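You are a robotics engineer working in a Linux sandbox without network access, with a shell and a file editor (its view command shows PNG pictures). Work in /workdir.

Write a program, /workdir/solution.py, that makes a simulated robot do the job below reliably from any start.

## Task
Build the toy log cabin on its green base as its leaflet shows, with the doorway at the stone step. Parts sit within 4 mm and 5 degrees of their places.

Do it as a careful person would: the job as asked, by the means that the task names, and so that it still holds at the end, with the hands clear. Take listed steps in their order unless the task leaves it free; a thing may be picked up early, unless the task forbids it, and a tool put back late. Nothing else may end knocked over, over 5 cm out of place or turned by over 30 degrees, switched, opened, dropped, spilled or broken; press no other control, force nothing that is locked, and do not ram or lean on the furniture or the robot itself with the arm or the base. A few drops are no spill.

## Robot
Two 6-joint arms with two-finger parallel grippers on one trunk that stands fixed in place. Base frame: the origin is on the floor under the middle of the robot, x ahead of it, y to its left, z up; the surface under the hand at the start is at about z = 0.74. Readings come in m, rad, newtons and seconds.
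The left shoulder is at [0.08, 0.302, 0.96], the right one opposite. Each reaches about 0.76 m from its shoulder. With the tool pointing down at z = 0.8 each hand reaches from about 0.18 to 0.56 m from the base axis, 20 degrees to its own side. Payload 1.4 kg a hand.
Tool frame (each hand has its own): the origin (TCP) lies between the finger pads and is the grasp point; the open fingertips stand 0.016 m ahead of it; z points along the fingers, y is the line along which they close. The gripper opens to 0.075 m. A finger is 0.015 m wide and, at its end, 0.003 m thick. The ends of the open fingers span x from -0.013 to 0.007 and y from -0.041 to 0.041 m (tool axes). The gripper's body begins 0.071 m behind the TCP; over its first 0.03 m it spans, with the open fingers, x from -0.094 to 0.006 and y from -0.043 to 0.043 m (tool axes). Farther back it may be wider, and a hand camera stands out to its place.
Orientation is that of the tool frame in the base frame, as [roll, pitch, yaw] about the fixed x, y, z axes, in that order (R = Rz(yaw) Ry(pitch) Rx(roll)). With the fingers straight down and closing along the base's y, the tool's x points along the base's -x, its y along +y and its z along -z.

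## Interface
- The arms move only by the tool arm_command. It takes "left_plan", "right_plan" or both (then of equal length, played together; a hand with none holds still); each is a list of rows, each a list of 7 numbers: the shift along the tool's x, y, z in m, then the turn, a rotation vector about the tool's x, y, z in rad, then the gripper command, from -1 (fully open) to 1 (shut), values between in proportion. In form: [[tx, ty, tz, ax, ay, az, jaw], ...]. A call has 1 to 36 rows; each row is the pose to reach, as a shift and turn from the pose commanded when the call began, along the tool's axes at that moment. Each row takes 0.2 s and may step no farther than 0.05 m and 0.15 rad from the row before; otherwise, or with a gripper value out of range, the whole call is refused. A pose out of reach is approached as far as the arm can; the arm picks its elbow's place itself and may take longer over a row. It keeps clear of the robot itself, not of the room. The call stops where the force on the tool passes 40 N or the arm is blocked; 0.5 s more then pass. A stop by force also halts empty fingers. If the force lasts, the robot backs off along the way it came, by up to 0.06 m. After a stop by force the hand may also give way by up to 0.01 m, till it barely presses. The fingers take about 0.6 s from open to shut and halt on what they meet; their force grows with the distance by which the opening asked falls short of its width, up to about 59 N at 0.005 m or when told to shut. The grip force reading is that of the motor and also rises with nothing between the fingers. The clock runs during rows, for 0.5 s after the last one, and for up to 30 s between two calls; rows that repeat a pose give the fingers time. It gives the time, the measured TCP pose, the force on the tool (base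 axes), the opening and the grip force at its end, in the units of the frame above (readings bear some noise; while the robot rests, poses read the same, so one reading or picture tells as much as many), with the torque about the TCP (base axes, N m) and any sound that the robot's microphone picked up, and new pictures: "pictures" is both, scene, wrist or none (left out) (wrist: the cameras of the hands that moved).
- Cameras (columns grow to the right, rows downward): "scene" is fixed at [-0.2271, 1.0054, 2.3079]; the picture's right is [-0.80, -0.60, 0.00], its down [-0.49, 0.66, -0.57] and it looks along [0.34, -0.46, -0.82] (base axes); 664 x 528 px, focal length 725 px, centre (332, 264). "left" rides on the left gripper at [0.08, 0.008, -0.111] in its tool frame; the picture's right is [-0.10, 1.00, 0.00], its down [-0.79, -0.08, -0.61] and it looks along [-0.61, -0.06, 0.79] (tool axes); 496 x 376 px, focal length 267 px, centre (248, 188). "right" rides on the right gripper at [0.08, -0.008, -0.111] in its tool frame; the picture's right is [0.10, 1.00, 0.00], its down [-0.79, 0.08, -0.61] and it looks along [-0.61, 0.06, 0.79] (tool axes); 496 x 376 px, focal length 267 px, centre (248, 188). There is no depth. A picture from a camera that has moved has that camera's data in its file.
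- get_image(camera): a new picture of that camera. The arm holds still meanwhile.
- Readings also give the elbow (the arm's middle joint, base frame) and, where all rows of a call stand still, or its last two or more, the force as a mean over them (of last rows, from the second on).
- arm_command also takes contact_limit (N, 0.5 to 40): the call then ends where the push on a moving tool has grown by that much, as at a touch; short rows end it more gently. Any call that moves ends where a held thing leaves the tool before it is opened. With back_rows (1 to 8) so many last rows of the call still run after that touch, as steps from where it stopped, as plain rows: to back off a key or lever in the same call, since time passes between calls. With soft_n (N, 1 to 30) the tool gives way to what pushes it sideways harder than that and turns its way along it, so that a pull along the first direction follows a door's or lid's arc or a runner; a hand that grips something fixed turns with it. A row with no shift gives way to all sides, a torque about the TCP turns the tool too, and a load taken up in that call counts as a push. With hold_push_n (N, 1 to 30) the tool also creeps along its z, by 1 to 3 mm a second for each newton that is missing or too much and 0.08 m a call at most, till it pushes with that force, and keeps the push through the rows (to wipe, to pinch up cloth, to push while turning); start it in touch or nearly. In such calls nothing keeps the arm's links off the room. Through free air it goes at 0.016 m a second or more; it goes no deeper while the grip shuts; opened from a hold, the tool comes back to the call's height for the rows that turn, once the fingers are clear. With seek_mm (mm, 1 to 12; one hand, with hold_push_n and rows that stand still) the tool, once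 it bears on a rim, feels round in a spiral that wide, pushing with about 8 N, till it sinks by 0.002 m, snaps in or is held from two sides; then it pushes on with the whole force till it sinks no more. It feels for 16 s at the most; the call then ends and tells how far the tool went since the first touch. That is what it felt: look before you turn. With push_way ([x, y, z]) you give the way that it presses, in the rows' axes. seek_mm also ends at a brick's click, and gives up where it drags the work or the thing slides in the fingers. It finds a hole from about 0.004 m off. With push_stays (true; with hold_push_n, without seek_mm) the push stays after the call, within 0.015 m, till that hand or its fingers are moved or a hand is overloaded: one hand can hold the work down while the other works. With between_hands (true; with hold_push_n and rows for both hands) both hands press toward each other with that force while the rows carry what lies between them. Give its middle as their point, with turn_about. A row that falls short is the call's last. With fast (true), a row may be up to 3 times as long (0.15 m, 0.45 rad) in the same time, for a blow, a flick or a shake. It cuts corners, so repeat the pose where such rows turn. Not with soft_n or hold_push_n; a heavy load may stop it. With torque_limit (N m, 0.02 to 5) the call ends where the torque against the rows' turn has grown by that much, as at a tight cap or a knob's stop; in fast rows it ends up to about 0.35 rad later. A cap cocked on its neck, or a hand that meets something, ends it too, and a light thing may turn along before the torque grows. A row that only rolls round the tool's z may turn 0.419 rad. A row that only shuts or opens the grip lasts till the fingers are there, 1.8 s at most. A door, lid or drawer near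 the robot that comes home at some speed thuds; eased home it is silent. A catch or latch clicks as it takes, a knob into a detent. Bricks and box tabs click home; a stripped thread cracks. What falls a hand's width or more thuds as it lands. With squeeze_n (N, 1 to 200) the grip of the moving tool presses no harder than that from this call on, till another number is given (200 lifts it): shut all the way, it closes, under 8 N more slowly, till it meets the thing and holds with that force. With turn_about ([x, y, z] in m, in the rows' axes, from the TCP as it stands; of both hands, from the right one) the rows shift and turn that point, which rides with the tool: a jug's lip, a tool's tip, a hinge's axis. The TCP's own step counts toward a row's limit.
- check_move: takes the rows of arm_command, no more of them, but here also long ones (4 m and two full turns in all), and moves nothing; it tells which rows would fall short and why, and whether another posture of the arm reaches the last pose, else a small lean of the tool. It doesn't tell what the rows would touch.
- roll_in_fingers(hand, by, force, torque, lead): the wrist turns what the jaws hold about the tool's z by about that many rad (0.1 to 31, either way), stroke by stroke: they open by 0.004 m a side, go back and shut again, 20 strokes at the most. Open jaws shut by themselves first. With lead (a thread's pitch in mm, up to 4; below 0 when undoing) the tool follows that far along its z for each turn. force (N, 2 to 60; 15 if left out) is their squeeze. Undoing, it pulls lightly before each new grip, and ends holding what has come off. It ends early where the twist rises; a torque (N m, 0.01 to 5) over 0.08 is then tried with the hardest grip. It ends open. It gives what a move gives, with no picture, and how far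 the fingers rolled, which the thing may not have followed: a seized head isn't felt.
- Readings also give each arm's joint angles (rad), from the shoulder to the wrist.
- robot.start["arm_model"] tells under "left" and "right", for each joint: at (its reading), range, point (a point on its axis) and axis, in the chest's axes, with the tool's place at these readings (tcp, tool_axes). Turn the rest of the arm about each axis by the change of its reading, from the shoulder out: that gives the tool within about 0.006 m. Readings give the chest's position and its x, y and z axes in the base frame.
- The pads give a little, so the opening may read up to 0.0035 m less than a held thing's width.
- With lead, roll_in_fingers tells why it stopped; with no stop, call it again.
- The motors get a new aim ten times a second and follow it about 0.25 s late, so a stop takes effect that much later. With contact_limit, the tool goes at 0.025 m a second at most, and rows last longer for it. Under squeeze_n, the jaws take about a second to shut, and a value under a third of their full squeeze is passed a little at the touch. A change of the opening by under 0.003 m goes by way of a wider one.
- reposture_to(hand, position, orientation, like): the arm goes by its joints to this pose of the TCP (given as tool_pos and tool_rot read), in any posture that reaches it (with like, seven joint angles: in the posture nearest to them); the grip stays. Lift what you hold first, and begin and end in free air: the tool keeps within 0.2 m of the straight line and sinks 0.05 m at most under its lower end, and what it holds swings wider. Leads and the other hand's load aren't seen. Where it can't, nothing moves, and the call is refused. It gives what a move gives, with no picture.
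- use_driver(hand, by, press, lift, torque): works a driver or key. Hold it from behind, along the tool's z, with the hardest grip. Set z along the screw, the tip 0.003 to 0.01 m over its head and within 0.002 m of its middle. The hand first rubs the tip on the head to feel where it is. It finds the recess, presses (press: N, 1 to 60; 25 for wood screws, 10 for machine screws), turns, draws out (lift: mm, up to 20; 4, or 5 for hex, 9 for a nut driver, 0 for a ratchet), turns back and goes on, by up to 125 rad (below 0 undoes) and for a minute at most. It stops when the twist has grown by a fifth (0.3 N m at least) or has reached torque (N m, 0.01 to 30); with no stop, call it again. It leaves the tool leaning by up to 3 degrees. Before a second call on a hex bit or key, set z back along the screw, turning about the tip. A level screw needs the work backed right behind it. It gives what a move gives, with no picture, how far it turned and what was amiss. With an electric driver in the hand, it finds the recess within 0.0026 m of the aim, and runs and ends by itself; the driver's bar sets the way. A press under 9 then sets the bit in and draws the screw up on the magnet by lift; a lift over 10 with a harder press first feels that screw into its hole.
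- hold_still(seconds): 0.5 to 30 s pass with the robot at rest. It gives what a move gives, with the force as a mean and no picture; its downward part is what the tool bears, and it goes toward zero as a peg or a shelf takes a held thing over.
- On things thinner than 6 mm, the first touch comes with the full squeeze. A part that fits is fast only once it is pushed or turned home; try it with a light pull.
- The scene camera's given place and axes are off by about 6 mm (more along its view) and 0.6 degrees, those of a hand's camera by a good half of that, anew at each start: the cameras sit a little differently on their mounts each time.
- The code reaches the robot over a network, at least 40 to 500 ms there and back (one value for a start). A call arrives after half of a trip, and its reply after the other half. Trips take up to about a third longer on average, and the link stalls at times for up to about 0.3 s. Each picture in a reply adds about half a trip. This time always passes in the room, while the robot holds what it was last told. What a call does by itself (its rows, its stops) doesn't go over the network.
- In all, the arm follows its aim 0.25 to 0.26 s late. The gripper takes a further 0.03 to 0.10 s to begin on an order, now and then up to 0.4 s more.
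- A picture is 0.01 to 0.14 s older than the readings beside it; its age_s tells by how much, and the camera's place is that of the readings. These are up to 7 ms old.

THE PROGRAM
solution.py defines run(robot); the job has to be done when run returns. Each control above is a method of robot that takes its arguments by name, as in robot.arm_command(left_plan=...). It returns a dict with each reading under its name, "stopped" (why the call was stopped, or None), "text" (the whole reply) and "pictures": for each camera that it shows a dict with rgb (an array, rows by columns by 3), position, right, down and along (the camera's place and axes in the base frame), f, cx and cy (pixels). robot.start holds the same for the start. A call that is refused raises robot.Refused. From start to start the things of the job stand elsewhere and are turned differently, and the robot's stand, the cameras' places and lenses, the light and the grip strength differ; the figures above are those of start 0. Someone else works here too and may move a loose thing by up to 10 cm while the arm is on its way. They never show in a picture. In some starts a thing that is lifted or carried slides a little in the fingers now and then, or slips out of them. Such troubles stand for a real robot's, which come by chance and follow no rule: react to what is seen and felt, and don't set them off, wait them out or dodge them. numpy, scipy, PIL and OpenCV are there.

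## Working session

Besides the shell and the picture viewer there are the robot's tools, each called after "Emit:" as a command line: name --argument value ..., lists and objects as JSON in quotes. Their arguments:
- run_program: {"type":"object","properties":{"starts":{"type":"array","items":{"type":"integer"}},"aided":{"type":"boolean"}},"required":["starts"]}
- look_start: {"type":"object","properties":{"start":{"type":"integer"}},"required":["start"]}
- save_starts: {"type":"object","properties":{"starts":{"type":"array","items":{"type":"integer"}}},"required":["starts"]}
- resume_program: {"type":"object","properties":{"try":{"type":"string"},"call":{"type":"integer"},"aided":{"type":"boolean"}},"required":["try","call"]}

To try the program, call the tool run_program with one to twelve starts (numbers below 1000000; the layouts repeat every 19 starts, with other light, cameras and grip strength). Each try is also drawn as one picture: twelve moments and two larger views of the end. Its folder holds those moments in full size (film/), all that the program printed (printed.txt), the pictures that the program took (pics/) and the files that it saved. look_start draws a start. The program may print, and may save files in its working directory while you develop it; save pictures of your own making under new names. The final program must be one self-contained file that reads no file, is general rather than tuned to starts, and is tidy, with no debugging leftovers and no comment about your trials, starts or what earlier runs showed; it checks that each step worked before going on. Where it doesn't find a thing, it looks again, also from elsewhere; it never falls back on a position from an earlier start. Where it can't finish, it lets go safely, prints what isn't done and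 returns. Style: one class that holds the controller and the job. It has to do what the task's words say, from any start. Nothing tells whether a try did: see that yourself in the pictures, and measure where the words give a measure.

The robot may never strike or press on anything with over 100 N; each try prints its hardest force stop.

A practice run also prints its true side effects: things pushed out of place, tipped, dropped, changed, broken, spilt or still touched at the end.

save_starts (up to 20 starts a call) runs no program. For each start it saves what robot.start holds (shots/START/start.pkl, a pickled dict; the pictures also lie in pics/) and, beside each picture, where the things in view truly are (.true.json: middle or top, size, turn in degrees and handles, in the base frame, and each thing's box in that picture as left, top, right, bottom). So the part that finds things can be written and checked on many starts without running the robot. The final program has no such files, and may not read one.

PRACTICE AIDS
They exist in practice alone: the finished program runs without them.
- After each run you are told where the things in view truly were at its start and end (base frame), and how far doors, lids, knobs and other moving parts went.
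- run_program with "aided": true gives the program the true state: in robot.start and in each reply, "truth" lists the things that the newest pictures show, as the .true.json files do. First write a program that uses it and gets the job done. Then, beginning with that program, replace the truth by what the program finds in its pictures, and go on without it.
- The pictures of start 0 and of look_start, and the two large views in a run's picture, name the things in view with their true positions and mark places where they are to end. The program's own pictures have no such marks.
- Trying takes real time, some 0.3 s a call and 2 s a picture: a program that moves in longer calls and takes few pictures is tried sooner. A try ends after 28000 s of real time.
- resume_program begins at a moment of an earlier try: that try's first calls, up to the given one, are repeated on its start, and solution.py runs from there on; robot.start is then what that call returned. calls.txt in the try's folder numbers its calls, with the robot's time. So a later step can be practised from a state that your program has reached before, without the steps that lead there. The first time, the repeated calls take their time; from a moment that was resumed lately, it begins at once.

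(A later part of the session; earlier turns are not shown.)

```bash
cd /workdir && cat src/b_vision.py src/h_survey.py
```

```text
# Vision. A tone is (log red/green, log green/blue, log brightness), with the lit table's
# brightness as zero.

TONES = np.array([(-0.17, -0.05, -0.3), (-0.08, 0.72, -0.3), (0.4, 0.72, -0.2), (0.5, 0.5, -0.8),
                  (1.0, 0.25, -0.7), (0.13, 0.18, -0.8), (0.12, 0.18, 0.1), (0.16, 0.24, -1.1)])
SHADING = np.array([0.06, 0.14, -0.4])
TONE_METRIC = inv(np.outer(SHADING, SHADING) + np.diag([0.06, 0.12, 0.25]) ** 2)


def tone(rgb):
    logs = np.log(rgb + 5)
    return np.stack([logs[..., 0] - logs[..., 1], logs[..., 1] - logs[..., 2],
                     np.log(rgb.mean(-1) + 12)], -1)


def colour_cast(picture):
    """What has to be taken off a camera's tones, judged from the table."""
    tones = tone(cv2.blur(picture['rgb'].astype(np.float32), (5, 5))).reshape(-1, 3)
    table = tones[(tones[:, 0] < -0.08) & (tones[:, 1] < 0.1)]
    if len(table) < 5000:
        return np.array([0, 0, 4.9])
    lit = table[table[:, 2] >= np.median(table[:, 2])]
    return np.median(lit, 0) - (-0.19, -0.1, 0)


def make_view(picture, cast):
    rgb = picture['rgb'].astype(np.float32)
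    a, b, light = np.moveaxis(tone(cv2.GaussianBlur(rgb, (0, 0), 0.7)) - cast, -1, 0)
    labels = np.full(a.shape, GREY, np.uint8)
    labels[a < -0.03 - 0.07 * light] = TABLE
    warm = a > 0.22 - 0.12 * light
    labels[warm] = np.where(b - a + 0.25 * light > 0.08, WOOD, BROWN)[warm]
    labels[(b - 2 * a > 0.5) & (b > 0.3)] = GREEN
    labels[(a > 0.5) & (b < 1.1 * a - 0.4)] = RED
    return Record(rgb=rgb, labels=labels, light=light, focal=picture['f'],
                  centre=np.array([picture['cx'], picture['cy']]), size=np.array(a.shape[::-1]))


def project(view, points):
    return points[..., :2] / np.maximum(points[..., 2:], 0.005) * view.focal + view.centre


def rays(view, pixels):
    return np.c_[(pixels - view.centre) / view.focal, np.ones(len(pixels))]


def ground(view, camera, pixels, height):
    """Where the rays through these pixels meet a level plane."""
    ways = rays(view, pixels) @ camera[:3, :3].T
    return camera[:3, 3] + ways * ((height - camera[2, 3]) / np.minimum(ways[:, 2:], -0.02))


def sample(image, pixels):
    pixels = (pixels - 0.5).astype(np.float32)
    return cv2.remap(image, pixels[..., 0], pixels[..., 1], cv2.INTER_LINEAR,
                     borderMode=cv2.BORDER_REPLICATE)


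def grown(mask, pixels):
    """A mask made wider, or narrower if pixels is negative."""
    disc = cv2.getStructuringElement(cv2.MORPH_ELLIPSE, (2 * abs(pixels) + 1,) * 2)
    return (cv2.dilate if pixels > 0 else cv2.erode)(mask.astype(np.uint8), disc) > 0


def silhouette(view, solid, place):
    """The pixels that a shape covers. Here and below, places are in the camera's frame."""
    mask = np.zeros(view.labels.shape, np.uint8)
    for part in solid.pieces:
        corners = carry(place, part.corners)
        if corners[:, 2].max() > 0.02:
            hull = cv2.convexHull(((project(view, corners) - 0.5) * 8).astype(np.int32))
            cv2.fillConvexPoly(mask, hull, 1, shift=3)
    return mask > 0


def behind_robot(view, camera):
    """The pixels in which the robot's own shoulder plate shows."""
    ways = rays(view, np.argwhere(view.labels >= 0)[:, ::-1] + 0.5) @ camera[:3, :3].T
    sides = np.array([SHAPES['robot'].low, SHAPES['robot'].high]) - camera[:3, 3]
    one, other = sides[..., None] / (ways.T + 1e-12)
    entry = np.minimum(one, other).max(0)
    return ((entry > 0) & (entry < np.maximum(one, other).min(0))).reshape(view.labels.shape)


def cast_rays(view, solids, places, pixels):
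    """Depth, shape, colour and normal of what lies nearest behind each pixel."""
    ways, count = rays(view, pixels), len(pixels)
    depth, owner = np.full(count, 9.0), np.full(count, -1)
    colour, normal = np.full(count, TABLE), np.zeros((count, 3))

    def within(among, corners):
        box = project(view, corners)
        return among[((pixels[among] >= box.min(0)) & (pixels[among] <= box.max(0))).all(1)]

    for i, (solid, place) in enumerate(zip(solids, places)):
        near = within(np.arange(count), carry(place, solid.corners))
        eye = inv(place)[:3, 3]
        for part in solid.pieces if len(near) else ():
            k = within(near, carry(place, part.corners))
            if not len(k):
                continue
            normals = part.normals @ place[:3, :3].T
            slope = ways[k] @ normals.T + 1e-12
            crossing = (part.offsets - part.normals @ eye) / slope
            entries = np.where(slope < 0, crossing, -9)
            entry = entries.max(1)
            hit = (entry > 0.01) & (entry < depth[k]) & (entry < np.where(slope > 0, crossing, 9).min(1))
            k = k[hit]
            depth[k], owner[k], colour[k] = entry[hit], i, part.colour
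            normal[k] = normals[entries[hit].argmax(1)]
    return depth, owner, colour, normal


def edge_points(view, solid, place, spacing):
    """Points along the contours and creases that face the camera, and their normals in the picture."""
    start, end, one, other = np.moveaxis(solid.edges, 1, 0)
    to_eye = inv(place)[:3, 3] - start
    first, second = (to_eye * one).sum(1) > 0, (to_eye * other).sum(1) > 0
    depth = carry(place, (start + end) / 2)[:, 2]
    shown = np.flatnonzero((first != second) | (first & ((one * other).sum(1) < 0.7)))
    length = norm(end - start, axis=1)[shown] * view.focal / np.maximum(depth[shown], 0.06)
    counts = (length / spacing + shown * 0.618 % 1).astype(int)
    edge = np.repeat(shown, counts)
    along = (np.arange(len(edge)) - np.repeat(counts.cumsum() - counts, counts) + 0.5) / np.repeat(counts, counts)
    points = start[edge] + along[:, None] * (end - start)[edge]
    seen = carry(place, points)
    pixels = project(view, seen)
    way = project(view, carry(place, points + MM * unit(end - start)[edge])) - pixels
    keep = ((seen[:, 2] > 0.03) & (pixels > 4).all(1) & (pixels < view.size - 4).all(1)
            & (norm(way, axis=1) * seen[:, 2] > 0.35 * MM * view.focal))
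    return points[keep], seen[keep], unit(way[keep])[:, ::-1] * [-1, 1]


def visible_edges(view, solids, places):
    """The edge points that nothing hides, with the colours expected on their two sides."""
    found = [edge_points(view, solid, place, 3) for solid, place in zip(solids, places)]
    body = np.repeat(np.arange(len(found)), [len(f[0]) for f in found])
    points, seen, normals = (np.concatenate(x) for x in zip(*found))
    pixels = project(view, seen)
    probes = np.vstack([pixels + step * normals for step in (-0.15, 0.15, -2.2, 2.2)])
    depth, owner, colour, normal = (x.reshape(4, len(body), *x.shape[1:])
                                    for x in cast_rays(view, solids, places, probes))

    def same(i, j):
        return (colour[i] == colour[j]) & ((normal[i] * normal[j]).sum(1) > 0.7)

    ahead = seen[:, 2] - depth[:2]
    shown = (ahead * abs((normal[:2] * unit(seen)).sum(-1)) < 0.4 * MM).all(0) & (owner[:2] == body).any(0)
    step = ~same(0, 1) | (owner[0] != owner[1]) | (abs(depth[0] - depth[1]) > 3 * MM)
    alone = np.where(colour[0] != colour[1], (colour[:2] == colour[2:]).all(0), same(0, 2) & same(1, 3))
    on_finger = (colour == FINGER).any(0)
    finger_rim = (body == 0) & (colour[0] != colour[1])
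    keep = shown & step & alone & (colour != HIDDEN).all(0) & (~on_finger | finger_rim)
    keep &= ~view.blocked[tuple(pixels.astype(int).T[::-1])]
    for side, step in enumerate(both(7)):
        x, y = np.clip(pixels + step * normals, 0, view.size - 1).astype(int).T
        backdrop = finger_rim & (colour[side] == TABLE) & (view.labels[y, x] != GREY)
        colour[side, backdrop] = view.labels[y, x][backdrop]
    contrast = TONES[colour[1, keep]] - TONES[colour[0, keep]]
    gap = (contrast @ TONE_METRIC * contrast).sum(1)
    return Record(body=body[keep], points=points[keep], normals=normals[keep], coloured=gap > 9,
                  outward=(1.0 * (owner[0] == body) - (owner[1] == body))[keep],
                  filter=contrast @ TONE_METRIC / np.maximum(gap, 1)[:, None])


def find_edges(view, edges, pixels, reach):
    """How far along its normal each edge lies from the given pixel, and how clear it is (0 to 1)."""
    steps = np.arange(-reach - 3, reach + 3.1, 0.5)
    lines = pixels[:, None] + steps[:, None] * edges.normals[:, None]
    along = edges.normals[:, None, ::-1] * [1, -1]
    profile = sum(sample(view.rgb, lines + side * along) for side in (-1, 0, 1)) / 3
    tones = tone(profile)
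    change = tones[:, 4:] - tones[:, :-4]
    rise = np.where(edges.coloured[:, None], (change * edges.filter[:, None]).sum(-1),
                    1.5 * abs(change[..., 2]))
    rise, left, right, offsets = rise[:, 4:-4], rise[:, 3:-5], rise[:, 5:-3], steps[6:-6]
    rise = np.where((rise >= right) & (rise > left), rise, 0)
    best = (np.minimum(rise, 0.6) * np.exp(-(offsets / reach) ** 2)).argmax(1)
    row = np.arange(len(best))

    # The edge lies where the colour is an even mix of the colours on its two sides.
    window = profile[row[:, None], best[:, None] + 6 + np.arange(-4, 5)]
    mix = (window[:, :1] + window[:, -1:]) / 2
    level = np.where(edges.coloured[:, None], ((tone(window) - tone(mix)) * edges.filter[:, None]).sum(-1),
                     ((window - mix) * (window[:, -1:] - mix)).sum(-1))
    crosses = (level[:, :-1] <= 0) & (level[:, 1:] > 0)
    k = np.where(crosses, abs(np.arange(8) - 3.5), 9).argmin(1)
    share = level[row, k] / np.minimum(level[row, k] - level[row, k + 1], -1e-9)
    clear = np.clip((rise[row, best] - 0.12) / 0.25, 0, 1) * crosses.any(1)
    return np.where(clear > 0, offsets[best] + (k - 4 + share) / 2, 0), clear


def edge_motion(view, edges, places):
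    """The pixel of each edge point, and how a twist of its body moves it along its normal."""
    frames = places[edges.body]
    seen = carry(frames, edges.points[:, None])[:, 0]
    slope = np.c_[edges.normals, -(edges.normals * seen[:, :2]).sum(1) / seen[:, 2]] * view.focal / seen[:, 2:]
    slope = (slope[:, None] @ frames[:, :3, :3])[:, 0]
    return project(view, seen), np.c_[slope, np.cross(edges.points, slope)]


def overlap(view, worth, corners, places):
    """The sum of worth under the convex outline of these corners, for each of several places."""
    sums = []
    for outline in np.clip(project(view, carry(places, corners)) - 0.5, -2000, 2000):
        low = np.clip(outline.min(0).astype(int), 0, view.size - 1)
        high = np.clip(outline.max(0).astype(int) + 2, low + 1, view.size)
        mask = np.zeros((high - low)[::-1], np.uint8)
        cv2.fillConvexPoly(mask, cv2.convexHull(((outline - low) * 8).astype(np.int32)), 1, shift=3)
        sums.append(np.vdot(worth[low[1]:high[1], low[0]:high[0]], mask))
    return np.array(sums)


def climb(view, worth, corners, place, steps):
    """Moves a shape by ever smaller twists for as long as its overlap grows."""
    steps = np.vstack([np.zeros(6), steps, -steps])
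    for scale in (1, 0.5, 0.25, 0.12):
        for _ in range(15):
            places = moved(place, steps * scale)
            scores = overlap(view, worth, corners, places)
            place = places[scores.argmax()]
            if scores.argmax() == 0:
                break
    return scores.max(), place


def colour_worth(view, colour, unknown):
    """How much each pixel speaks for a thing of this colour lying there."""
    table = np.full(HIDDEN, -1, np.float32)
    if colour in (WOOD, BROWN):
        table[[WOOD, BROWN]] = 0.5
    elif colour == GREEN:
        table[[WOOD, BROWN, RED, GREY]] = 0
    table[colour] = 1
    return table[view.labels] * ~unknown


def recognise(view, camera, blob, unknown, kinds):
    """The kind of loose part that covers a blob best: its share of the blob, its name and its pose."""
    outside = np.where(view.labels == GREY, -0.1, 1) * ~grown(blob, 1)
    worth = (np.where(blob, 1, -outside) * ~unknown).astype(np.float32)
    pixels = np.argwhere(blob)[:, ::-1] + 0.5
    guesses = []
    for kind in kinds:
        solid = SHAPES[kind]
        middle = solid.bulk.mean(0)[2]
        centre = ground(view, camera, pixels, TABLE_Z - solid.low[2] + middle).mean(0) - middle * UP
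        places = inv(camera) @ pose(centre) @ turned('z', np.arange(0, 180, 10))
        place = places[overlap(view, worth, solid.bulk, places).argmax()]
        score, place = climb(view, worth, solid.bulk, place, np.diag(spread(6, 6, 0, 0, 0, 5))[[0, 1, 5]])
        hue = (view.labels[blob] == solid.colour).mean()
        fits = carry(camera @ place, solid.bulk)[:, 0].min() > TABLE_FRONT
        guesses.append((fits * score / len(pixels) - 0.1 * (1 - hue), kind, camera @ place))
    return max(guesses, key=lambda guess: guess[0])


def recognise_base(view, camera, unknown):
    """The base's place in the camera's frame; its sills and its step tell which way round it lies."""
    solid, worth = SHAPES['base'], colour_worth(view, GREEN, unknown)
    green = grown(grown((view.labels == GREEN) & ~unknown, -3), 3)
    centre = np.median(ground(view, camera, np.argwhere(green)[:, ::-1], TABLE_Z + 0.02), 0) - 0.02 * UP
    grid = np.argwhere(~unknown[::3, ::3]) * 3
    labels, guesses = view.labels[tuple(grid.T)], []
    for place in inv(camera) @ pose(centre) @ turned('z', np.arange(0, 360, 30)):
        place = climb(view, worth, solid.bulk, place, np.diag(spread(20, 20, 0, 0, 0, 8))[[0, 1, 5]])[1]
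        place = climb(view, worth, solid.bulk, place, np.diag(spread(6, 6, 6, 2, 2, 2)))[1]
        colours = cast_rays(view, [solid], [place], grid[:, ::-1] + 0.5)[2]
        guesses.append((((colours == GREEN) != (labels == GREEN)).sum() / max((colours == GREEN).sum(), 1), place))
    return min(guesses, key=lambda guess: guess[0])


def support(edges, slopes, found, body):
    """The share of a body's edges that were found, for the way of moving where it is least."""
    mine = edges.body == body
    rows = slopes[mine] * spread(1, 1, 1, 1, 1, 1) * np.where(edges.coloured[mine], 1, 0.4)[:, None]
    every, some = (rows.T @ (rows * share) + 10 * np.eye(6) for share in (1, found[mine, None]))
    return np.linalg.eigvals(inv(every) @ some).real.min() * min(mine.sum() / 20, 1)


def is_gone(absence, backing):
    """Whether so much ground shows in a body's outline, and so few of its edges, that it isn't there."""
    return (absence > 0.2 + 0.3 * backing) & (backing < 0.7)


def normal_equations(edges, slopes, miss, weight, count):
    """Least squares for the twists of all bodies. Blur may make each outline a little fat or thin."""
    information, pull = np.zeros((count, 6, count, 6)), np.zeros((count, 6))
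    terms = np.c_[slopes, miss, edges.outward]
    for body in range(count):
        mine = edges.body == body
        sums = terms[mine].T @ (terms * weight[:, None])[mine]
        sums -= np.outer(sums[7], sums[7]) / (sums[7, 7] + 0.25 ** -2)
        information[body, :, body], pull[body] = sums[:6, :6], sums[:6, 6]
    return information.reshape(6 * count, -1), pull.ravel()

    # Finding the parts.

    def best_view(self, interest):
        """The arm and hand pose whose picture would show most of the cells of interest."""
        cells = np.arange(len(CELLS)).reshape(len(CELL_X), -1)[::4, ::4].ravel()
        x, y, yaw, lean = np.array(list(product((0.25, 0.33, 0.41, 0.49), np.arange(-0.06, 0.5, 0.08),
                                                range(-90, 91, 30), (-10, 5, 20, 35)))).T
        views = []
        for arm in self.arms:
            hands = hand_pose(np.c_[x, y * arm.side, 0.955 + lean * MM], yaw * arm.side, lean)
            if arm.views is None:
                angles, reached = self.solve(arm, hands)
                arm.views = 1.0 * (reached & (self.room(arm, angles, OPEN, self.obstacles()) > 0.02))
            usable = np.flatnonzero(arm.views)
            hands = hands[usable]
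            cameras = hands @ self.local(arm.camera)
            points = carry(inv(cameras), CELLS[cells])
            right, down = np.moveaxis(points[..., :2] / np.maximum(points[..., 2:], 0.01), -1, 0)
            worth = np.clip((0.85 - abs(right)) * 5, 0, 1) * np.clip((0.27 - abs(down + 0.39)) * 8, 0, 1)
            worth *= (cameras[:, :1, 3] > 0.32) | (CELLS[cells, 0] > 0.24)
            scores = worth * np.clip((0.55 - norm(points, axis=-1)) * 6, 0, 1) @ interest[cells]
            scores *= (0.8 if arm.parked else 1) * (1 - 0.3 * norm(hands[:, :3, 3] - self.place(arm.hand)[:3, 3], axis=1))
            scores *= arm.views[usable]
            views.append((scores.max(), arm, hands[scores.argmax()], usable[scores.argmax()]))
        score, arm, hand, best = max(views, key=lambda view: view[0])
        arm.views[(np.hypot(x - x[best], y - y[best]) < 0.09) & (yaw == yaw[best])] *= 0.5
        return score, arm, hand

    def look_at(self, arm, point, yaw, lean, distance, focus=None):
        """Looks at a point from a given side, if there is room for that."""
        hand = hand_pose((0, 0, 0), yaw * arm.side, lean)
        hand[:3, 3] = point - carry(hand @ self.local(arm.camera), np.array([[0, -0.3, 0.95]]) * distance)[0]
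        hand[2, 3] = max(hand[2, 3], point[2] + 0.1)
        angles = self.solve(arm, hand)[0]
        if self.room(arm, angles[None], OPEN, self.obstacles())[0] > 0.015:
            arm.opening = OPEN
            self.travel(arm, self.hand_at(arm, angles), focus=focus)

    def search(self, enough=np.inf):
        """Looks where there is most to see, till all parts are known and no view is worth enough."""
        for _ in range(30):
            if not self.missing() and enough == np.inf:
                break
            score, arm, hand = self.best_view(self.interest)
            self.note('survey', round(score), len(self.parts))  # DEV
            if score < (1 if self.missing() else enough):
                break
            arm.opening = OPEN
            self.travel(arm, hand)
        self.searched = True

    def survey(self):
        """Looks round till the base, the leaflet and all parts are known."""
        for arm in self.arms:
            self.fit_fingers(arm, self.robot.start['pictures'][arm.name])
        spots = [(0.41, 0.02), (0.5, -0.05), (0.32, 0.05), (0.42, -0.12), (0.45, 0.15)]
        for arm, yaw, spot in product(self.arms, (-10, -70), spots):
            if self.base is None:
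                self.look_at(arm, np.array([*spot, TABLE_Z]), yaw, 10, 0.35)
        if self.base is None:
            raise GiveUp('the base was not found')
        for arm in sorted(self.arms, key=lambda arm: arm.parked):
            for side in ((-80, 5, 0.28), (15, 15, 0.28)):
                self.look_at(arm, self.place(self.base)[:3, 3] + 0.02 * UP, *side)
        self.search(40)
        self.map_room()
        self.seats = sorted(SEATS, key=lambda seat: (seat.step, -(self.place(self.base) @ seat.place)[0, 3]))

    def map_room(self):
        """Takes the leaflet's place and the table's sides from the map."""
        score, place = leaflet_place(self.table)
        if score > 0.4:
            self.fixtures[1] = (SHAPES['leaflet'], place)
        free = (self.table > 0).reshape(len(CELL_X), -1).sum(0) > 20
        self.sides = CELL_Y[free][[0, -1]]
        self.note('room', round(score, 2), place[:2, 3], round(np.arctan2(place[1, 0], place[0, 0]) / DEG), self.sides)  # DEV
```

```bash
cd /workdir && cat src/dev.py load.py hs.py vw.py t7.py t5.py sm.py; ls; ls runs | tail -30
```

```text
# ---- development hooks ----
import io, os, pickle, time, traceback, types
UNIT = spread(1, 1, 1, 1, 1, 1)
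np.set_printoptions(precision=1, suppress=True, linewidth=200)


def draw(rgb, s, k=2):
    im = cv2.resize(rgb[..., ::-1].astype(np.uint8), None, fx=k, fy=k, interpolation=cv2.INTER_CUBIC)
    for p, f, c in zip(s.pixels, s.found, s.edges.coloured):
        cv2.circle(im, tuple(((p * k - .5) * 8).astype(int).tolist()), 6, ((0, 255, 0) if c else (255, 255, 0)) if f else ((0, 0, 255) if c else (255, 0, 255)), -1, cv2.LINE_AA, 3)
    return im


class Saver(pickle.Pickler):
    def persistent_id(self, o):
        if o is Record: return ('R',)
        if isinstance(o, Record):
            for k, v in SHAPES.items():
                if o is v: return ('S', k)
            for i, v in enumerate(SEATS):
                if o is v: return ('T', i)


class Loader(pickle.Unpickler):
    def persistent_load(self, p):
        return {'R': lambda: Record, 'S': lambda: SHAPES[p[1]], 'T': lambda: SEATS[p[1]], 'B': lambda: SHAPES['robot'], 'U': lambda: SHAPES['unseen']}[p[0]]()


class Spy:
    def __init__(s, robot): s.r, s.start, s.Refused, s.calls, s.last, s.log = robot, robot.start, robot.Refused, 0, robot.start, []
    def __getattr__(s, name):
        def call(**kw):
            r = getattr(s.r, name)(**kw); s.calls += 1
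            if name != 'check_move': s.last = r
            s.log.append((s.calls, name, kw, {k: v for k, v in r.items() if k not in ('pictures',)}))
            return r
        return call


class Dev(CabinBuilder):
    n = 0; lines = None; saving = True; quiet = True
    def note(self, *a):
        def f(x):
            if isinstance(x, list) and x and isinstance(x[0], tuple): return ' '.join('%s:%s%s' % (y[0][:3], y[1], '/%s' % y[2] if y[2] > .03 else '') for y in x)
            if isinstance(x, np.ndarray) and x.shape == (2,): return str(x.round(3).tolist())
            return str(x)
        line = 'c%d p%d ' % (getattr(self.robot, 'calls', 0), self.n) + ' '.join(map(f, a))
        if self.lines is not None: self.lines.append(line)
        if self.saving: open('live.txt', 'a').write(line + '\n')
        if not self.quiet: print(line)
    def state(self):
        return {k: (v.astype(np.float32) if k in ('table', 'interest') else v) for k, v in vars(self).items() if k not in ('robot', 'shown', 'first', 'last_view', 'lines', 'quiet', 'saving', 'survey')}
    def dump(self, name, *more):
        with open(name, 'wb') as f: Saver(f).dump((self.state(), *more))
    def checkpoint(self, seat):
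        if self.saving: self.dump('st/seat%02d_c%d.pkl' % (self.seats.index(seat), self.robot.calls))
    def match(self, *a):
        r = super().match(*a)
        if getattr(self, 'first', None) is None: self.first = self.shown
        return r
    def observe(self, arm, picture, focus=None):
        self.n += 1; self.first = None
        if self.saving:
            p = dict(picture); p['rgb'] = cv2.imencode('.png', p['rgb'])[1]
            self.dump('st/%03d.pkl' % self.n, arm, p, focus)
        before = self.place(arm.hand); t = time.process_time()
        super().observe(arm, picture, focus)
        self.note('seen', arm.name, '%.1fs' % (time.process_time() - t), twist_to(before, self.place(arm.hand)) / UNIT, *(['held', twist_to(arm.held.anchor, self.local(arm.held)) / UNIT] if arm.held else []))
        if self.saving and self.first is not None: cv2.imwrite('st/%03d.jpg' % self.n, draw(picture['rgb'], self.first)[:560])


def restore(path, robot=None):
    with open(path, 'rb') as f: state, *more = Loader(f).load()
    b = Dev.__new__(Dev); vars(b).update(state); b.robot = robot
    return b, *more


def run(robot):
    os.makedirs('st', exist_ok=True)
    spy = Spy(robot); pickle.dump({k: v for k, v in robot.start.items() if k != 'pictures'}, open('start.pkl', 'wb'))
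    if RESUME:
        b = restore(RESUME, spy)[0]; spy.calls = int(RESUME.split('_c')[-1][:-4])
    else: b = Dev(spy)
    b.lines = []; t = time.time()
    try: b.run()
    except Exception: print(traceback.format_exc()[-1500:])
    finally:
        open('log.txt', 'w').write('\n'.join(b.lines) + '\n'); b.dump('end.pkl'); pickle.dump(spy.log, open('calls.pkl', 'wb'))
        print('pictures', b.n, 'calls', spy.calls, 'clock', spy.last['clock'], 'real', round(time.time() - t), 'parts', len(b.parts))
import os; os.environ["OMP_NUM_THREADS"]=os.environ["OPENBLAS_NUM_THREADS"]="1"
import glob,pickle,time,sys
_src=''.join(open(f).read() for f in sorted(glob.glob('/workdir/src/[a-z]_*.py'))+['/workdir/src/dev.py'])
open('/tmp/prog.py','w').write(_src)
exec(compile(_src,'/tmp/prog.py','exec'))
from mont import mont
Dev.saving=False; Dev.quiet=False
PAL=np.array([(200,120,60),(0,200,0),(0,200,255),(0,70,150),(0,0,255),(128,128,128)],np.uint8)
def rundir(n): return '/workdir/runs/'+n if '_' in str(n) else glob.glob('/workdir/runs/%03d_*'%int(n))[0]
def picture(run,n):
    b,arm,p,focus=restore(rundir(run)+'/st/%03d.pkl'%n); p['rgb']=cv2.imdecode(p['rgb'],1); b.n-=1; return b,arm,p,focus
def crop(run,n,box,k,gamma=0.6):
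    b,arm,p,f=picture(run,n); x0,y0,x1,y1=box
    im=(255*(p['rgb'][y0:y1,x0:x1,::-1]/255.)**gamma).astype(np.uint8)
    return cv2.resize(im,None,fx=k,fy=k,interpolation=cv2.INTER_CUBIC)
from load import *
import re
# hs.py RUN cFROM cTO: per picture the held part's pose against the nominal grip, with lowerings and aims
np.set_printoptions(precision=1, suppress=True, linewidth=220, sign=' ', floatmode='fixed')
run=sys.argv[1]; a,z=int(sys.argv[2]),int(sys.argv[3]); d=rundir(run)
for l in open(d+'/log.txt'):
    c=int(l.split()[0][1:]); n=int(l.split()[1][1:]); l=l.strip()
    if not a<=c<=z: continue
    if ' seen ' in l and 'held' in l:
        try: b=restore(d+'/st/%03d.pkl'%(n+1))[0]
        except Exception: continue
        q=[x.held for x in b.arms if x.held]
        if q:
            q=q[0]; t=twist_to(inv(q.grip.tool),b.local(q))/UNIT
            if 'last' not in dir() or abs(t-last).max()>1.2: print('c%d p%d      held'%(c,n),t,'%.2f'%q.support); last=t
    elif re.search(' (plan|lower|aim|gripped|STOP|SLIPPED|forget|centre%s) '%('|seated' if len(sys.argv)>4 else ''),l): print(l[:130])
    if ' plan ' in l: last=np.full(6,99.)
from load import *
# vw.py RUN cols scale box pics... : recorded pictures with the fit drawn (after observing)
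run=sys.argv[1]; cols=int(sys.argv[2]); k=float(sys.argv[3]); x0,y0,x1,y1=map(int,sys.argv[4].split(','))
ims=[]
for a in sys.argv[5:]:
    n=int(a.rstrip('r')); b,arm,p,f=picture(run,n); b.quiet=True
    g=(255*(p['rgb']/255.)**0.7)
    if a.endswith('r'): im=cv2.resize(g[...,::-1].astype(np.uint8),None,fx=3,fy=3,interpolation=cv2.INTER_CUBIC)
    else:
        if f is not None: f.expected=0
        b.observe(arm,p,f); im=draw(g,b.first,3)
    im=im[y0*3:y1*3,x0*3:x1*3].copy(); cv2.putText(im,str(n),(10,40),0,1.3,(255,255,255),3); ims.append(im)
mont(ims,cols,'v/a.png',k)
from load import *
run=sys.argv[1]
for n in map(int,sys.argv[2:]):
  print(n)
  for z in (2,0,-2,-4,-6,-8):
    b,arm,p,f=picture(run,n); b.quiet=True; q=arm.held; q.expected=0; b.refresh=lambda part:None
    now=b.local(q); t=twist_to(inv(q.grip.tool),now); t[2]=z*MM
    b.reset(q,q.parent,moved(inv(q.grip.tool),t),q.play*np.where(q.sliding,3,1)*[1,1,0.01,1,1,1])
    b.observe(arm,p,f); b.observe(arm,p,f); s=b.shown; i=[k for k in np.unique(s.edges.body) if (s.edges.body==k).any()]
    view=b.view_from(arm,p); fit=b.match(view,arm,[arm.hand,q],np.array([0,1.]),(3,2),b.mean); s=b.shown; m=(s.edges.body==1)&(s.clear>0)
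    print('  ',z,round(q.support,2),q.found,twist_to(inv(q.grip.tool),b.local(q))/UNIT,'rms %.3f'%np.sqrt(np.mean(np.minimum(s.miss[m]**2,1))),'fat %.2f'%np.mean((s.miss*s.edges.outward)[m&(s.edges.outward!=0)&s.found]))
from load import *
for r,n in (('017_start30',109),('017_start30',150),('017_start30',279),('017_start16',23),('017_start46',112),('017_start46',153)):
    b,arm,p,f=picture(r,n); b.quiet=True; t=time.process_time(); b.observe(arm,p,f); q=arm.held
    print(r,n,q.kind,'%.1fs'%(time.process_time()-t),round(q.support,2),twist_to(inv(q.grip.tool),b.local(q))/UNIT)
import sys,re,glob
# one line per move: what was planned, how many calls it took, lowerings, centrings, trouble
for run in sys.argv[1:]:
    for d in sorted(glob.glob('/workdir/runs/%s*'%run)):
        L=open(d+'/log.txt').read().split('\n')[:-1]; print('==',d.split('/')[-1],L[-1].split()[:2])
        idx=[i for i,l in enumerate(L) if ' plan ' in l]+[len(L)-1]; out=[]
        for i,j in zip(idx,idx[1:]):
            seg=L[i:j]; c=int(L[j].split()[0][1:])-int(L[i].split()[0][1:]); cnt=lambda t:sum(' '+t in l for l in seg)
            m=re.match(r'c(\d+) p(\d+) plan (\w+) .*?(left|right) (\S+) .*\) (.*)',L[i])
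            flags=''.join(' '+t+('x%d'%cnt(t) if cnt(t)>1 else '') for t in ('STOP','SLIPPED','forget','survey') if cnt(t))
            out.append('c%s %s%s %s>%s %dc%s%s%s'%(m[1],m[3][:3],m[4][0].upper(),m[5],m[6].replace('seat ','') if 'seat' in m[6] else 'spot',c,' L%d'%cnt('lower') if cnt('gripped') else ' NOPICK',' C%d'%(cnt('centre')-1) if cnt('centre')>1 else '',flags))
        print(' | '.join(out))
P_new.pkl
__pycache__
a1.py
a2.py
a3.py
a4.py
a5.py
a6.py
a7.py
a8.py
aims.py
ap1.py
ap2.py
ap3.py
ap4.py
ap5.py
ap6.py
b9.pkl
build.sh
c3.pkl
c5.pkl
c9.pkl
cal0.py
cal1.py
cal2.py
cal3.py
cal4.py
cal5.py
chk.py
col0.py
col1.py
col2.py
cols.npy
cv.py
d1.py
d10.py
d11.py
d12.py
d13.py
d14.py
d2.py
d3.py
d4.py
d5.py
d6.py
d7.py
d8.py
d9.pkl
d9.py
drift.py
e1.py
e2.py
e3.py
e4.py
e5.py
e5b.py
ed.py
err0.py
err1.py
exp_lib.py
f.pkl
hs.py
kin.py
lay.pkl
lay0.py
lay1.py
layouts.pkl
load.py
m1.py
mont.py
off0.py
ph.py
pics
pl0.py
ref0.py
ref1.py
ref2.py
ref3.py
rf.py
rg.py
rh.py
rh2.py
rt.py
runs
scams.pkl
seg.sh
shots
sl0.py
sl1.py
sm.py
solution.py
src
src_012
src_013
src_015
src_017
src_018
st0.py
st1.py
st2.py
start0
sw0.py
t.py
t0.py
t017.py
t1.py
t2.py
t3.py
t4.py
t5.py
t6.py
t7.py
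tm.py
top0.py
top1.py
v
vis0.py
vw.py
z1.py
015_start20
015_start22
015_start25
015_start27
015_start4
016_start27
017_start14
017_start15
017_start16
017_start17
017_start18
017_start2
017_start28
017_start29
017_start30
017_start32
017_start46
017_start7
018_start38
018_start39
018_start40
018_start41
018_start42
018_start43
018_start44
018_start48
018_start49
018_start50
018_start52
018_start54
```

```bash
cd /workdir && cat chk.py t017.py | head -80; ls runs/018_start38 | head -30; python3 sm.py 018
```

```text
from load import *
import re
# python3 chk.py RUN "basex basey yaw; kind x y z; ..."  -> true errors (cabin frame, mm) beside the program's own estimate
def chk(run,text=''):
    b=restore(rundir(run)+'/end.pkl')[0]; est={}
    for p in b.parts:
        if p.seat: est[p.seat]=(b.local(p)[:3,3]-p.seat.place[:3,3])/MM
    print(run,' '.join('%s%+.1f%+.1f'%(s.kind[:2],*est[s][:2]) for s in b.seats if s in est))
    if text:
        items=[x.split() for x in text.split(';')]; x,y,yaw=map(float,items[0]); B=pose((x*MM,y*MM,.74))@turned('z',yaw)@pose((0,.01,0)); out=[]
        for k,*v in items[1:]:
            q=carry(inv(B),np.array([list(map(float,v))])*MM)[0]/MM
            c=[s for s in SEATS if s.kind.startswith(k)]; at=lambda s:s.place[:3,3]/MM*([1,38.7/37.1,1] if k=='ro' else 1)
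            s=min(c,key=lambda s:norm(at(s)-q)); out.append('%s true%+.1f%+.1f est%+.1f%+.1f'%(k,*(q-at(s))[:2],*est.get(s,(99,99))[:2]))
        print('    '+' | '.join(out))
if __name__=='__main__': chk(*sys.argv[1:])
from chk import *
T={7:'413 0 90; lo 442 0 811; me 402 -54 782; lo 362 0 772; me 401 -55 802; lo 362 1 811; ga 402 -54 837; ro 441 0 847; ga 402 56 837; ro 363 1 847; ri 402 1 864; ch 402 1 885',
14:'410 111 17; lo 395 159 811; me 354 105 782; me 460 137 782; sh 366 66 792; me 354 104 802; ga 355 105 837; ro 419 84 847; ga 460 138 837; ro 396 158 847; ri 407 122 864; ch 407 121 885',
15:'462 -80 -2; sh 406 -107 792; sh 516 -112 772; me 518 -72 802; me 518 -72 782; sh 517 -112 792; lo 464 -29 772; me 407 -66 782; me 408 -68 802; lo 465 -30 792; lo 462 -110 811; ga 518 -73 837; ro 465 -31 847; ga 408 -67 837; ro 461 -109 847',
16:'504 -15 -4; sh 447 -41 792; me 560 -9 802; me 450 -2 802; lo 503 -45 811; ga 561 -8 837; ro 508 34 847; ga 451 -2 837; ro 503 -44 847',
17:'323 12 -73; lo 294 4 811; me 316 67 802; lo 371 27 811; ga 348 -38 837; ro 369 26 847; ga 317 67 837; ro 295 4 847; ri 332 15 864; ch 332 15 885',
18:'397 -71 175; me 451 -85 802; me 341 -75 802; lo 393 -120 811; ga 451 -84 837; ro 399 -42 847; ga 341 -76 837; ro 394 -119 847; ri 397 -81 864; ch 397 -80 885',
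28:'365 115 -90; ga 374 61 837; ro 412 116 847; ga 373 171 837; ro 335 115 847; ri 374 116 864; ch 375 116 885',
29:'353 113 -91; me 365 167 802; lo 403 111 811; me 362 57 802; ga 364 168 837; ro 402 112 847; ga 362 58 837; ro 324 114 847; ri 364 114 864; ch 363 114 885',
30:'490 66 -71; lo 540 82 792; me 519 18 802; lo 539 81 811; ga 519 16 837; ro 538 81 847; ga 484 121 837; ro 465 56 847; ri 501 68 864; ch 501 68 885',
32:'392 5 -97; me 394 -50 802; lo 441 -2 811; ga 395 -51 837; ro 441 -1 847; ga 410 59 837; ro 364 9 847; ri 402 4 864; ch 402 3 885',
46:'282 -17 -95; lo 332 -21 811; ga 298 37 837; ro 331 -21 847; ga 287 -72 837; ro 254 -14 847; ri 293 -17 864; ch 293 -17 885'}
for s in T: chk('017_start%d'%s,T[s])
calls.pkl
calls.txt
end.pkl
film
film.png
live.txt
log.txt
pics
printed.txt
solution.py
st
start.pkl
== 018_start38 ['c1003', 'p370']
c17 shoL 0.2>0 11c L1 | c28 shoL 0.2>1 16c L1 | c44 lonL 0.2>2 19c L1 | c63 medL 0.0>3 19c L1 C2 | c82 medL 0.0>4 23c L1 C2 | c105 shoL 0.0>5 12c L1 | c117 shoL 0.0>6 13c L1 | c130 lonL 0.0>7 21c L1 | c151 medR 0.6>8 28c L1 C2 | c179 medR 0.0>9 15c L1 | c194 lonL 0.0>10 13c L1 | c207 lonL 0.0>11 23c L1 C2 | c230 gabR 1.7>12 140c L9 C2 | c370 gabR 0.0>13 30c L1 C2 | c400 ridL 4.3>14 147c L12 | c547 gabL 0.0>12 23c L1 C2 | c570 ridL 2.0>14 68c L4 | c638 ridR 0.3>14 169c L13 forget survey | c807 ridL 2.0>14 37c L2 C2 | c844 ridL 2.0>14 94c L7 C2 | c938 rooL 0.3>15 16c L1 C1 | c954 rooR 0.3>16 24c L2 | c978 chiL 4.3>17 25c L2 C1
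== 018_start39 ['c442', 'p184']
c17 shoL 1.2>0 18c L1 | c35 lonL 0.3>1 17c L1 | c52 shoL 0.2>2 17c L1 | c69 medR 0.0>3 20c L1 | c89 medR 0.0>4 18c L1 | c107 shoL 1.2>5 13c L1 | c120 lonL 0.3>6 14c L1 | c134 shoL 2.5>7 17c L1 | c151 medR 0.0>8 20c L1 | c171 medR 0.0>9 17c L1 | c188 lonL 0.0>10 20c L1 C1 | c208 lonL 0.3>11 14c L1 | c222 gabR 0.0>12 23c L1 | c245 gabR 0.0>13 29c L1 C2 | c274 ridL 3.2>14 70c L3 C1 | c344 rooR 1.6>15 38c L2 C2 | c382 rooR 7.4>16 24c L1 C1 | c406 chiL 11.0>spot 15c L1 | c421 chiL 0.3>17 21c L2
== 018_start40 ['c381', 'p165']
c14 lonL 1.2>0 27c L2 | c41 shoL 0.2>1 21c L1 | c62 shoL 0.4>2 16c L1 | c78 medR 0.7>3 27c L1 C1 | c105 medR 0.0>4 22c L1 | c127 lonL 0.9>5 18c L1 C2 | c145 shoL 1.0>6 17c L1 C1 | c162 shoL 4.3>7 15c L1 | c177 medR 0.9>8 20c L1 C2 | c197 medR 0.0>9 13c L1 | c210 lonL 0.9>10 21c L1 | c231 lonL 0.0>11 15c L1 | c246 gabR 1.0>12 21c L1 C1 | c267 gabR 0.6>13 19c L1 C1 | c286 ridL 5.8>14 30c L3 C1 | c316 rooR 6.3>15 2c NOPICK | c318 rooR 6.4>15 19c L1 C1 | c337 rooR 0.9>16 20c L1 C1 | c357 chiL 1.0>17 24c L2
== 018_start41 ['c539', 'p198']
c30 lonL 1.0>0 14c L1 | c44 shoL 0.2>1 20c L1 | c64 shoL 0.4>2 18c L1 | c82 medR 0.3>3 20c L1 C1 | c102 medR 0.0>4 15c L1 C1 | c117 lonL 0.8>5 13c L1 | c130 shoL 0.3>6 16c L1 C1 | c146 shoL 0.9>7 20c L1 | c166 medR 0.3>8 19c L1 C1 | c185 medR 0.0>9 13c L1 | c198 lonL 0.9>10 341c L27 STOP forget
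== 018_start42 ['c940', 'p338']
c15 lonR 0.4>0 31c L1 forget surveyx11 | c46 lonR 3.4>0 26c L1 | c72 shoL 3.7>spot 13c L1 | c85 shoR 0.2>1 26c L2 C1 | c111 shoL 1.2>2 20c L1 C1 | c131 medR 0.2>3 86c L3 C1 | c217 medR 0.4>4 20c L1 | c237 lonR 1.7>5 49c L2 | c286 shoL 3.5>spot 14c L1 | c300 shoR 0.0>6 19c L1 C1 | c319 shoL 1.1>7 16c L1 | c335 medR 0.3>8 15c L1 | c350 medR 0.6>9 14c L1 | c364 lonR 2.3>10 25c L1 forget surveyx8 | c389 lonL 2.0>11 20c L1 | c409 gabR 0.3>12 161c L10 | c570 gabR 2.3>12 22c L1 C1 | c592 gabR 0.8>13 19c L1 | c611 ridL 8.1>spot 15c L1 | c626 ridR 1.8>14 186c L8 C2 forget surveyx13 | c812 rooR 7.0>15 48c L3 | c860 rooR 7.1>spot 11c L1 | c871 rooR 0.0>16 33c L1 C1 surveyx11 | c904 chiR 1.0>17 36c L2 C1
== 018_start43 ['c379', 'p167']
c16 lonL 0.2>0 19c L1 | c35 shoL 0.2>1 17c L1 | c52 shoL 0.2>2 16c L1 | c68 medL 0.0>3 27c L2 C1 | c95 medR 0.2>4 20c L1 | c115 lonL 0.0>5 17c L1 | c132 shoL 0.0>6 18c L1 | c150 shoL 0.0>7 24c L1 C2 | c174 medR 0.0>8 15c L1 | c189 medR 0.4>9 16c L1 | c205 lonL 0.0>10 12c L1 | c217 lonL 0.0>11 16c L1 C1 | c233 gabR 0.0>12 17c L1 C2 | c250 gabR 0.3>13 18c L1 | c268 ridL 3.0>14 31c L3 | c299 rooR 2.6>15 17c L1 | c316 rooR 0.1>16 18c L1 C2 | c334 chiL 0.3>17 45c L2
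== 018_start44 ['c1338', 'p440']
c46 shoL 5.0>0 31c L2 | c77 shoL 0.5>1 19c L1 C1 | c96 lonR 0.2>2 18c L1 | c114 medR 0.0>3 20c L1 C1 | c134 medR 0.3>4 41c L3 | c175 shoL 5.2>5 13c L1 | c188 shoL 0.6>6 77c L3 C2 | c265 lonL 0.3>7 17c L1 | c282 medR 0.3>8 21c L1 C2 | c303 medR 0.3>9 22c L1 | c325 lonL 1.1>10 20c L1 C1 | c345 lonL 0.3>11 25c L1 surveyx5 | c370 gabR 0.0>12 36c L1 C2 | c406 gabR 2.2>13 22c L1 | c428 ridR 14.6>spot 19c L1 | c447 ridR 0.5>14 32c L2 C2 | c479 rooR 4.8>15 27c L1 C2 forget | c506 rooR 1.8>16 39c L3 C2 | c545 chiL 1.9>17 4c NOPICK | c549 chiL 1.5>17 220c L5 | c769 rooR 5.1>15 41c L1 C2 | c810 chiR 0.3>17 38c L2 C2 | c848 chiR 3.9>spot 16c L1 | c864 rooR 5.0>15 35c L1 C2 | c899 rooL 0.0>16 78c L4 C2 | c977 rooR 5.5>15 214c L10 forget survey | c1191 rooR 6.8>15 86c L4 forget surveyx2 | c1277 rooL 0.0>16 32c L2 C2 | c1309 chiR 0.3>17 29c L2 C1
== 018_start48 ['c458', 'p189']
c21 lonL 0.2>0 14c L1 | c35 shoL 0.2>1 13c L1 | c48 shoL 0.2>2 16c L1 | c64 medL 0.0>3 19c L1 C2 | c83 medR 0.0>4 19c L1 | c102 lonL 0.0>5 15c L1 C1 | c117 shoL 0.8>6 18c L1 C1 | c135 shoL 2.5>7 20c L1 C1 | c155 medL 0.9>8 13c L1 C1 | c168 medR 0.9>9 17c L1 | c185 lonL 0.0>10 18c L1 | c203 lonL 0.9>11 32c L2 C2 | c235 gabR 2.4>12 28c L1 C2 | c263 gabR 0.0>13 19c L1 C1 | c282 ridL 0.0>14 112c L8 C1 | c394 rooL 0.8>15 15c L1 C1 | c409 rooR 1.0>16 20c L1 C1 | c429 chiL 0.0>17 29c L2 C1
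== 018_start49 ['c985', 'p340']
c18 lonL 0.4>0 16c L1 | c34 shoL 0.4>1 17c L1 | c51 shoL 0.2>2 14c L1 | c65 medR 0.3>3 37c L2 | c102 medL 0.3>4 21c L1 C2 | c123 lonL 0.3>5 16c L1 | c139 shoL 0.3>6 18c L1 | c157 shoL 0.0>7 19c L1 C1 | c176 medR 0.4>8 14c L1 | c190 medL 0.9>9 22c L1 | c212 lonL 0.3>10 22c L1 C2 | c234 lonL 0.0>11 21c L1 C2 | c255 gabR 0.5>12 245c L1 | c500 lonL 0.0>11 21c L1 C2 | c521 lonL 0.3>10 39c L2 C2 | c560 gabR 2.7>12 50c L3 C2 | c610 gabR 1.8>13 22c L1 C1 | c632 ridL 1.5>14 184c L14 | c816 ridL 2.2>14 33c L3 C1 | c849 rooR 7.0>spot 14c L1 | c863 rooL 3.8>15 20c L1 | c883 rooR 6.4>16 36c L3 | c919 chiL 16.2>spot 7c L0 | c926 chiL 18.2>spot 5c L0 | c931 chiL 18.0>spot 17c L1 | c948 chiL 0.3>17 37c L3 C1
== 018_start50 ['c803', 'p273']
c16 shoL 0.2>0 14c L1 | c30 shoL 0.4>1 18c L1 | c48 lonL 0.2>2 13c L1 | c61 medR 0.4>3 20c L1 | c81 medR 0.0>4 22c L1 C1 forget survey | c103 shoL 0.0>5 18c L1 | c121 shoL 0.4>6 21c L1 | c142 lonL 0.0>7 18c L1 C1 | c160 medR 0.4>8 23c L1 | c183 medR 0.0>9 14c L1 | c197 lonL 0.0>10 32c L2 | c229 lonL 1.4>11 17c L1 | c246 gabR 0.9>12 20c L1 C2 | c266 gabR 0.0>13 23c L1 C2 | c289 ridL 11.7>spot 9c L0 forget survey | c298 ridL 11.7>spot 14c L1 | c312 ridL 0.0>14 283c L12 | c595 ridL 2.0>14 121c L6 | c716 rooR 3.7>15 24c L1 C2 | c740 rooR 5.7>16 30c L2 C1 | c770 chiL 0.3>17 33c L2 C2
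== 018_start52 ['c608', 'p259']
c17 shoL 0.2>0 18c L1 | c35 lonL 0.2>1 14c L1 | c49 shoL 0.2>2 14c L1 | c63 medL 0.0>3 17c L1 C1 | c80 medL 0.0>4 18c L1 | c98 shoL 1.1>5 15c L1 | c113 lonL 0.0>6 16c L1 C2 | c129 shoL 2.5>7 15c L1 | c144 medL 0.3>8 13c L1 | c157 medR 0.1>9 27c L1 C1 forget survey | c184 lonL 0.0>10 15c L1 | c199 lonL 0.0>11 22c L1 C2 | c221 gabR 3.5>spot 13c L1 | c234 gabL 0.0>12 18c L1 C1 | c252 gabR 0.3>13 26c L1 C1 | c278 ridL 0.7>14 113c L11 | c391 ridL 2.0>14 31c L3 C1 | c422 ridR 1.0>14 26c L2 C1 | c448 rooR 0.0>15 71c L5 | c519 rooR 6.2>spot 13c L1 | c532 rooL 0.1>16 46c L3 C1 | c578 chiL 0.0>17 30c L2
== 018_start54 ['c502', 'p219']
c31 shoL 4.9>0 21c L1 forget survey | c52 lonL 0.4>1 1c NOPICK | c53 lonL 0.4>1 15c L1 | c68 shoL 0.4>2 15c L1 | c83 medR 1.7>3 16c L1 C1 | c99 medR 0.0>4 24c L1 C1 forget survey | c123 shoL 5.0>5 15c L1 C1 forget survey | c138 lonL 0.3>6 19c L1 C1 | c157 shoL 0.3>7 16c L1 | c173 medR 1.8>8 14c L1 | c187 medR 0.0>9 21c L1 forget surveyx2 | c208 lonL 1.2>10 21c L1 C2 forget survey | c229 lonL 1.0>11 20c L1 C2 | c249 gabR 6.5>12 26c L1 C2 | c275 gabR 0.1>13 18c L1 C1 | c293 ridL 1.0>14 99c L8 C1 forget survey | c392 rooR 3.8>spot 14c L1 | c406 rooL 0.0>15 17c L1 | c423 rooR 7.0>spot 14c L1 | c437 rooR 0.0>16 30c L2 C1 | c467 chiL 1.1>17 35c L2
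```

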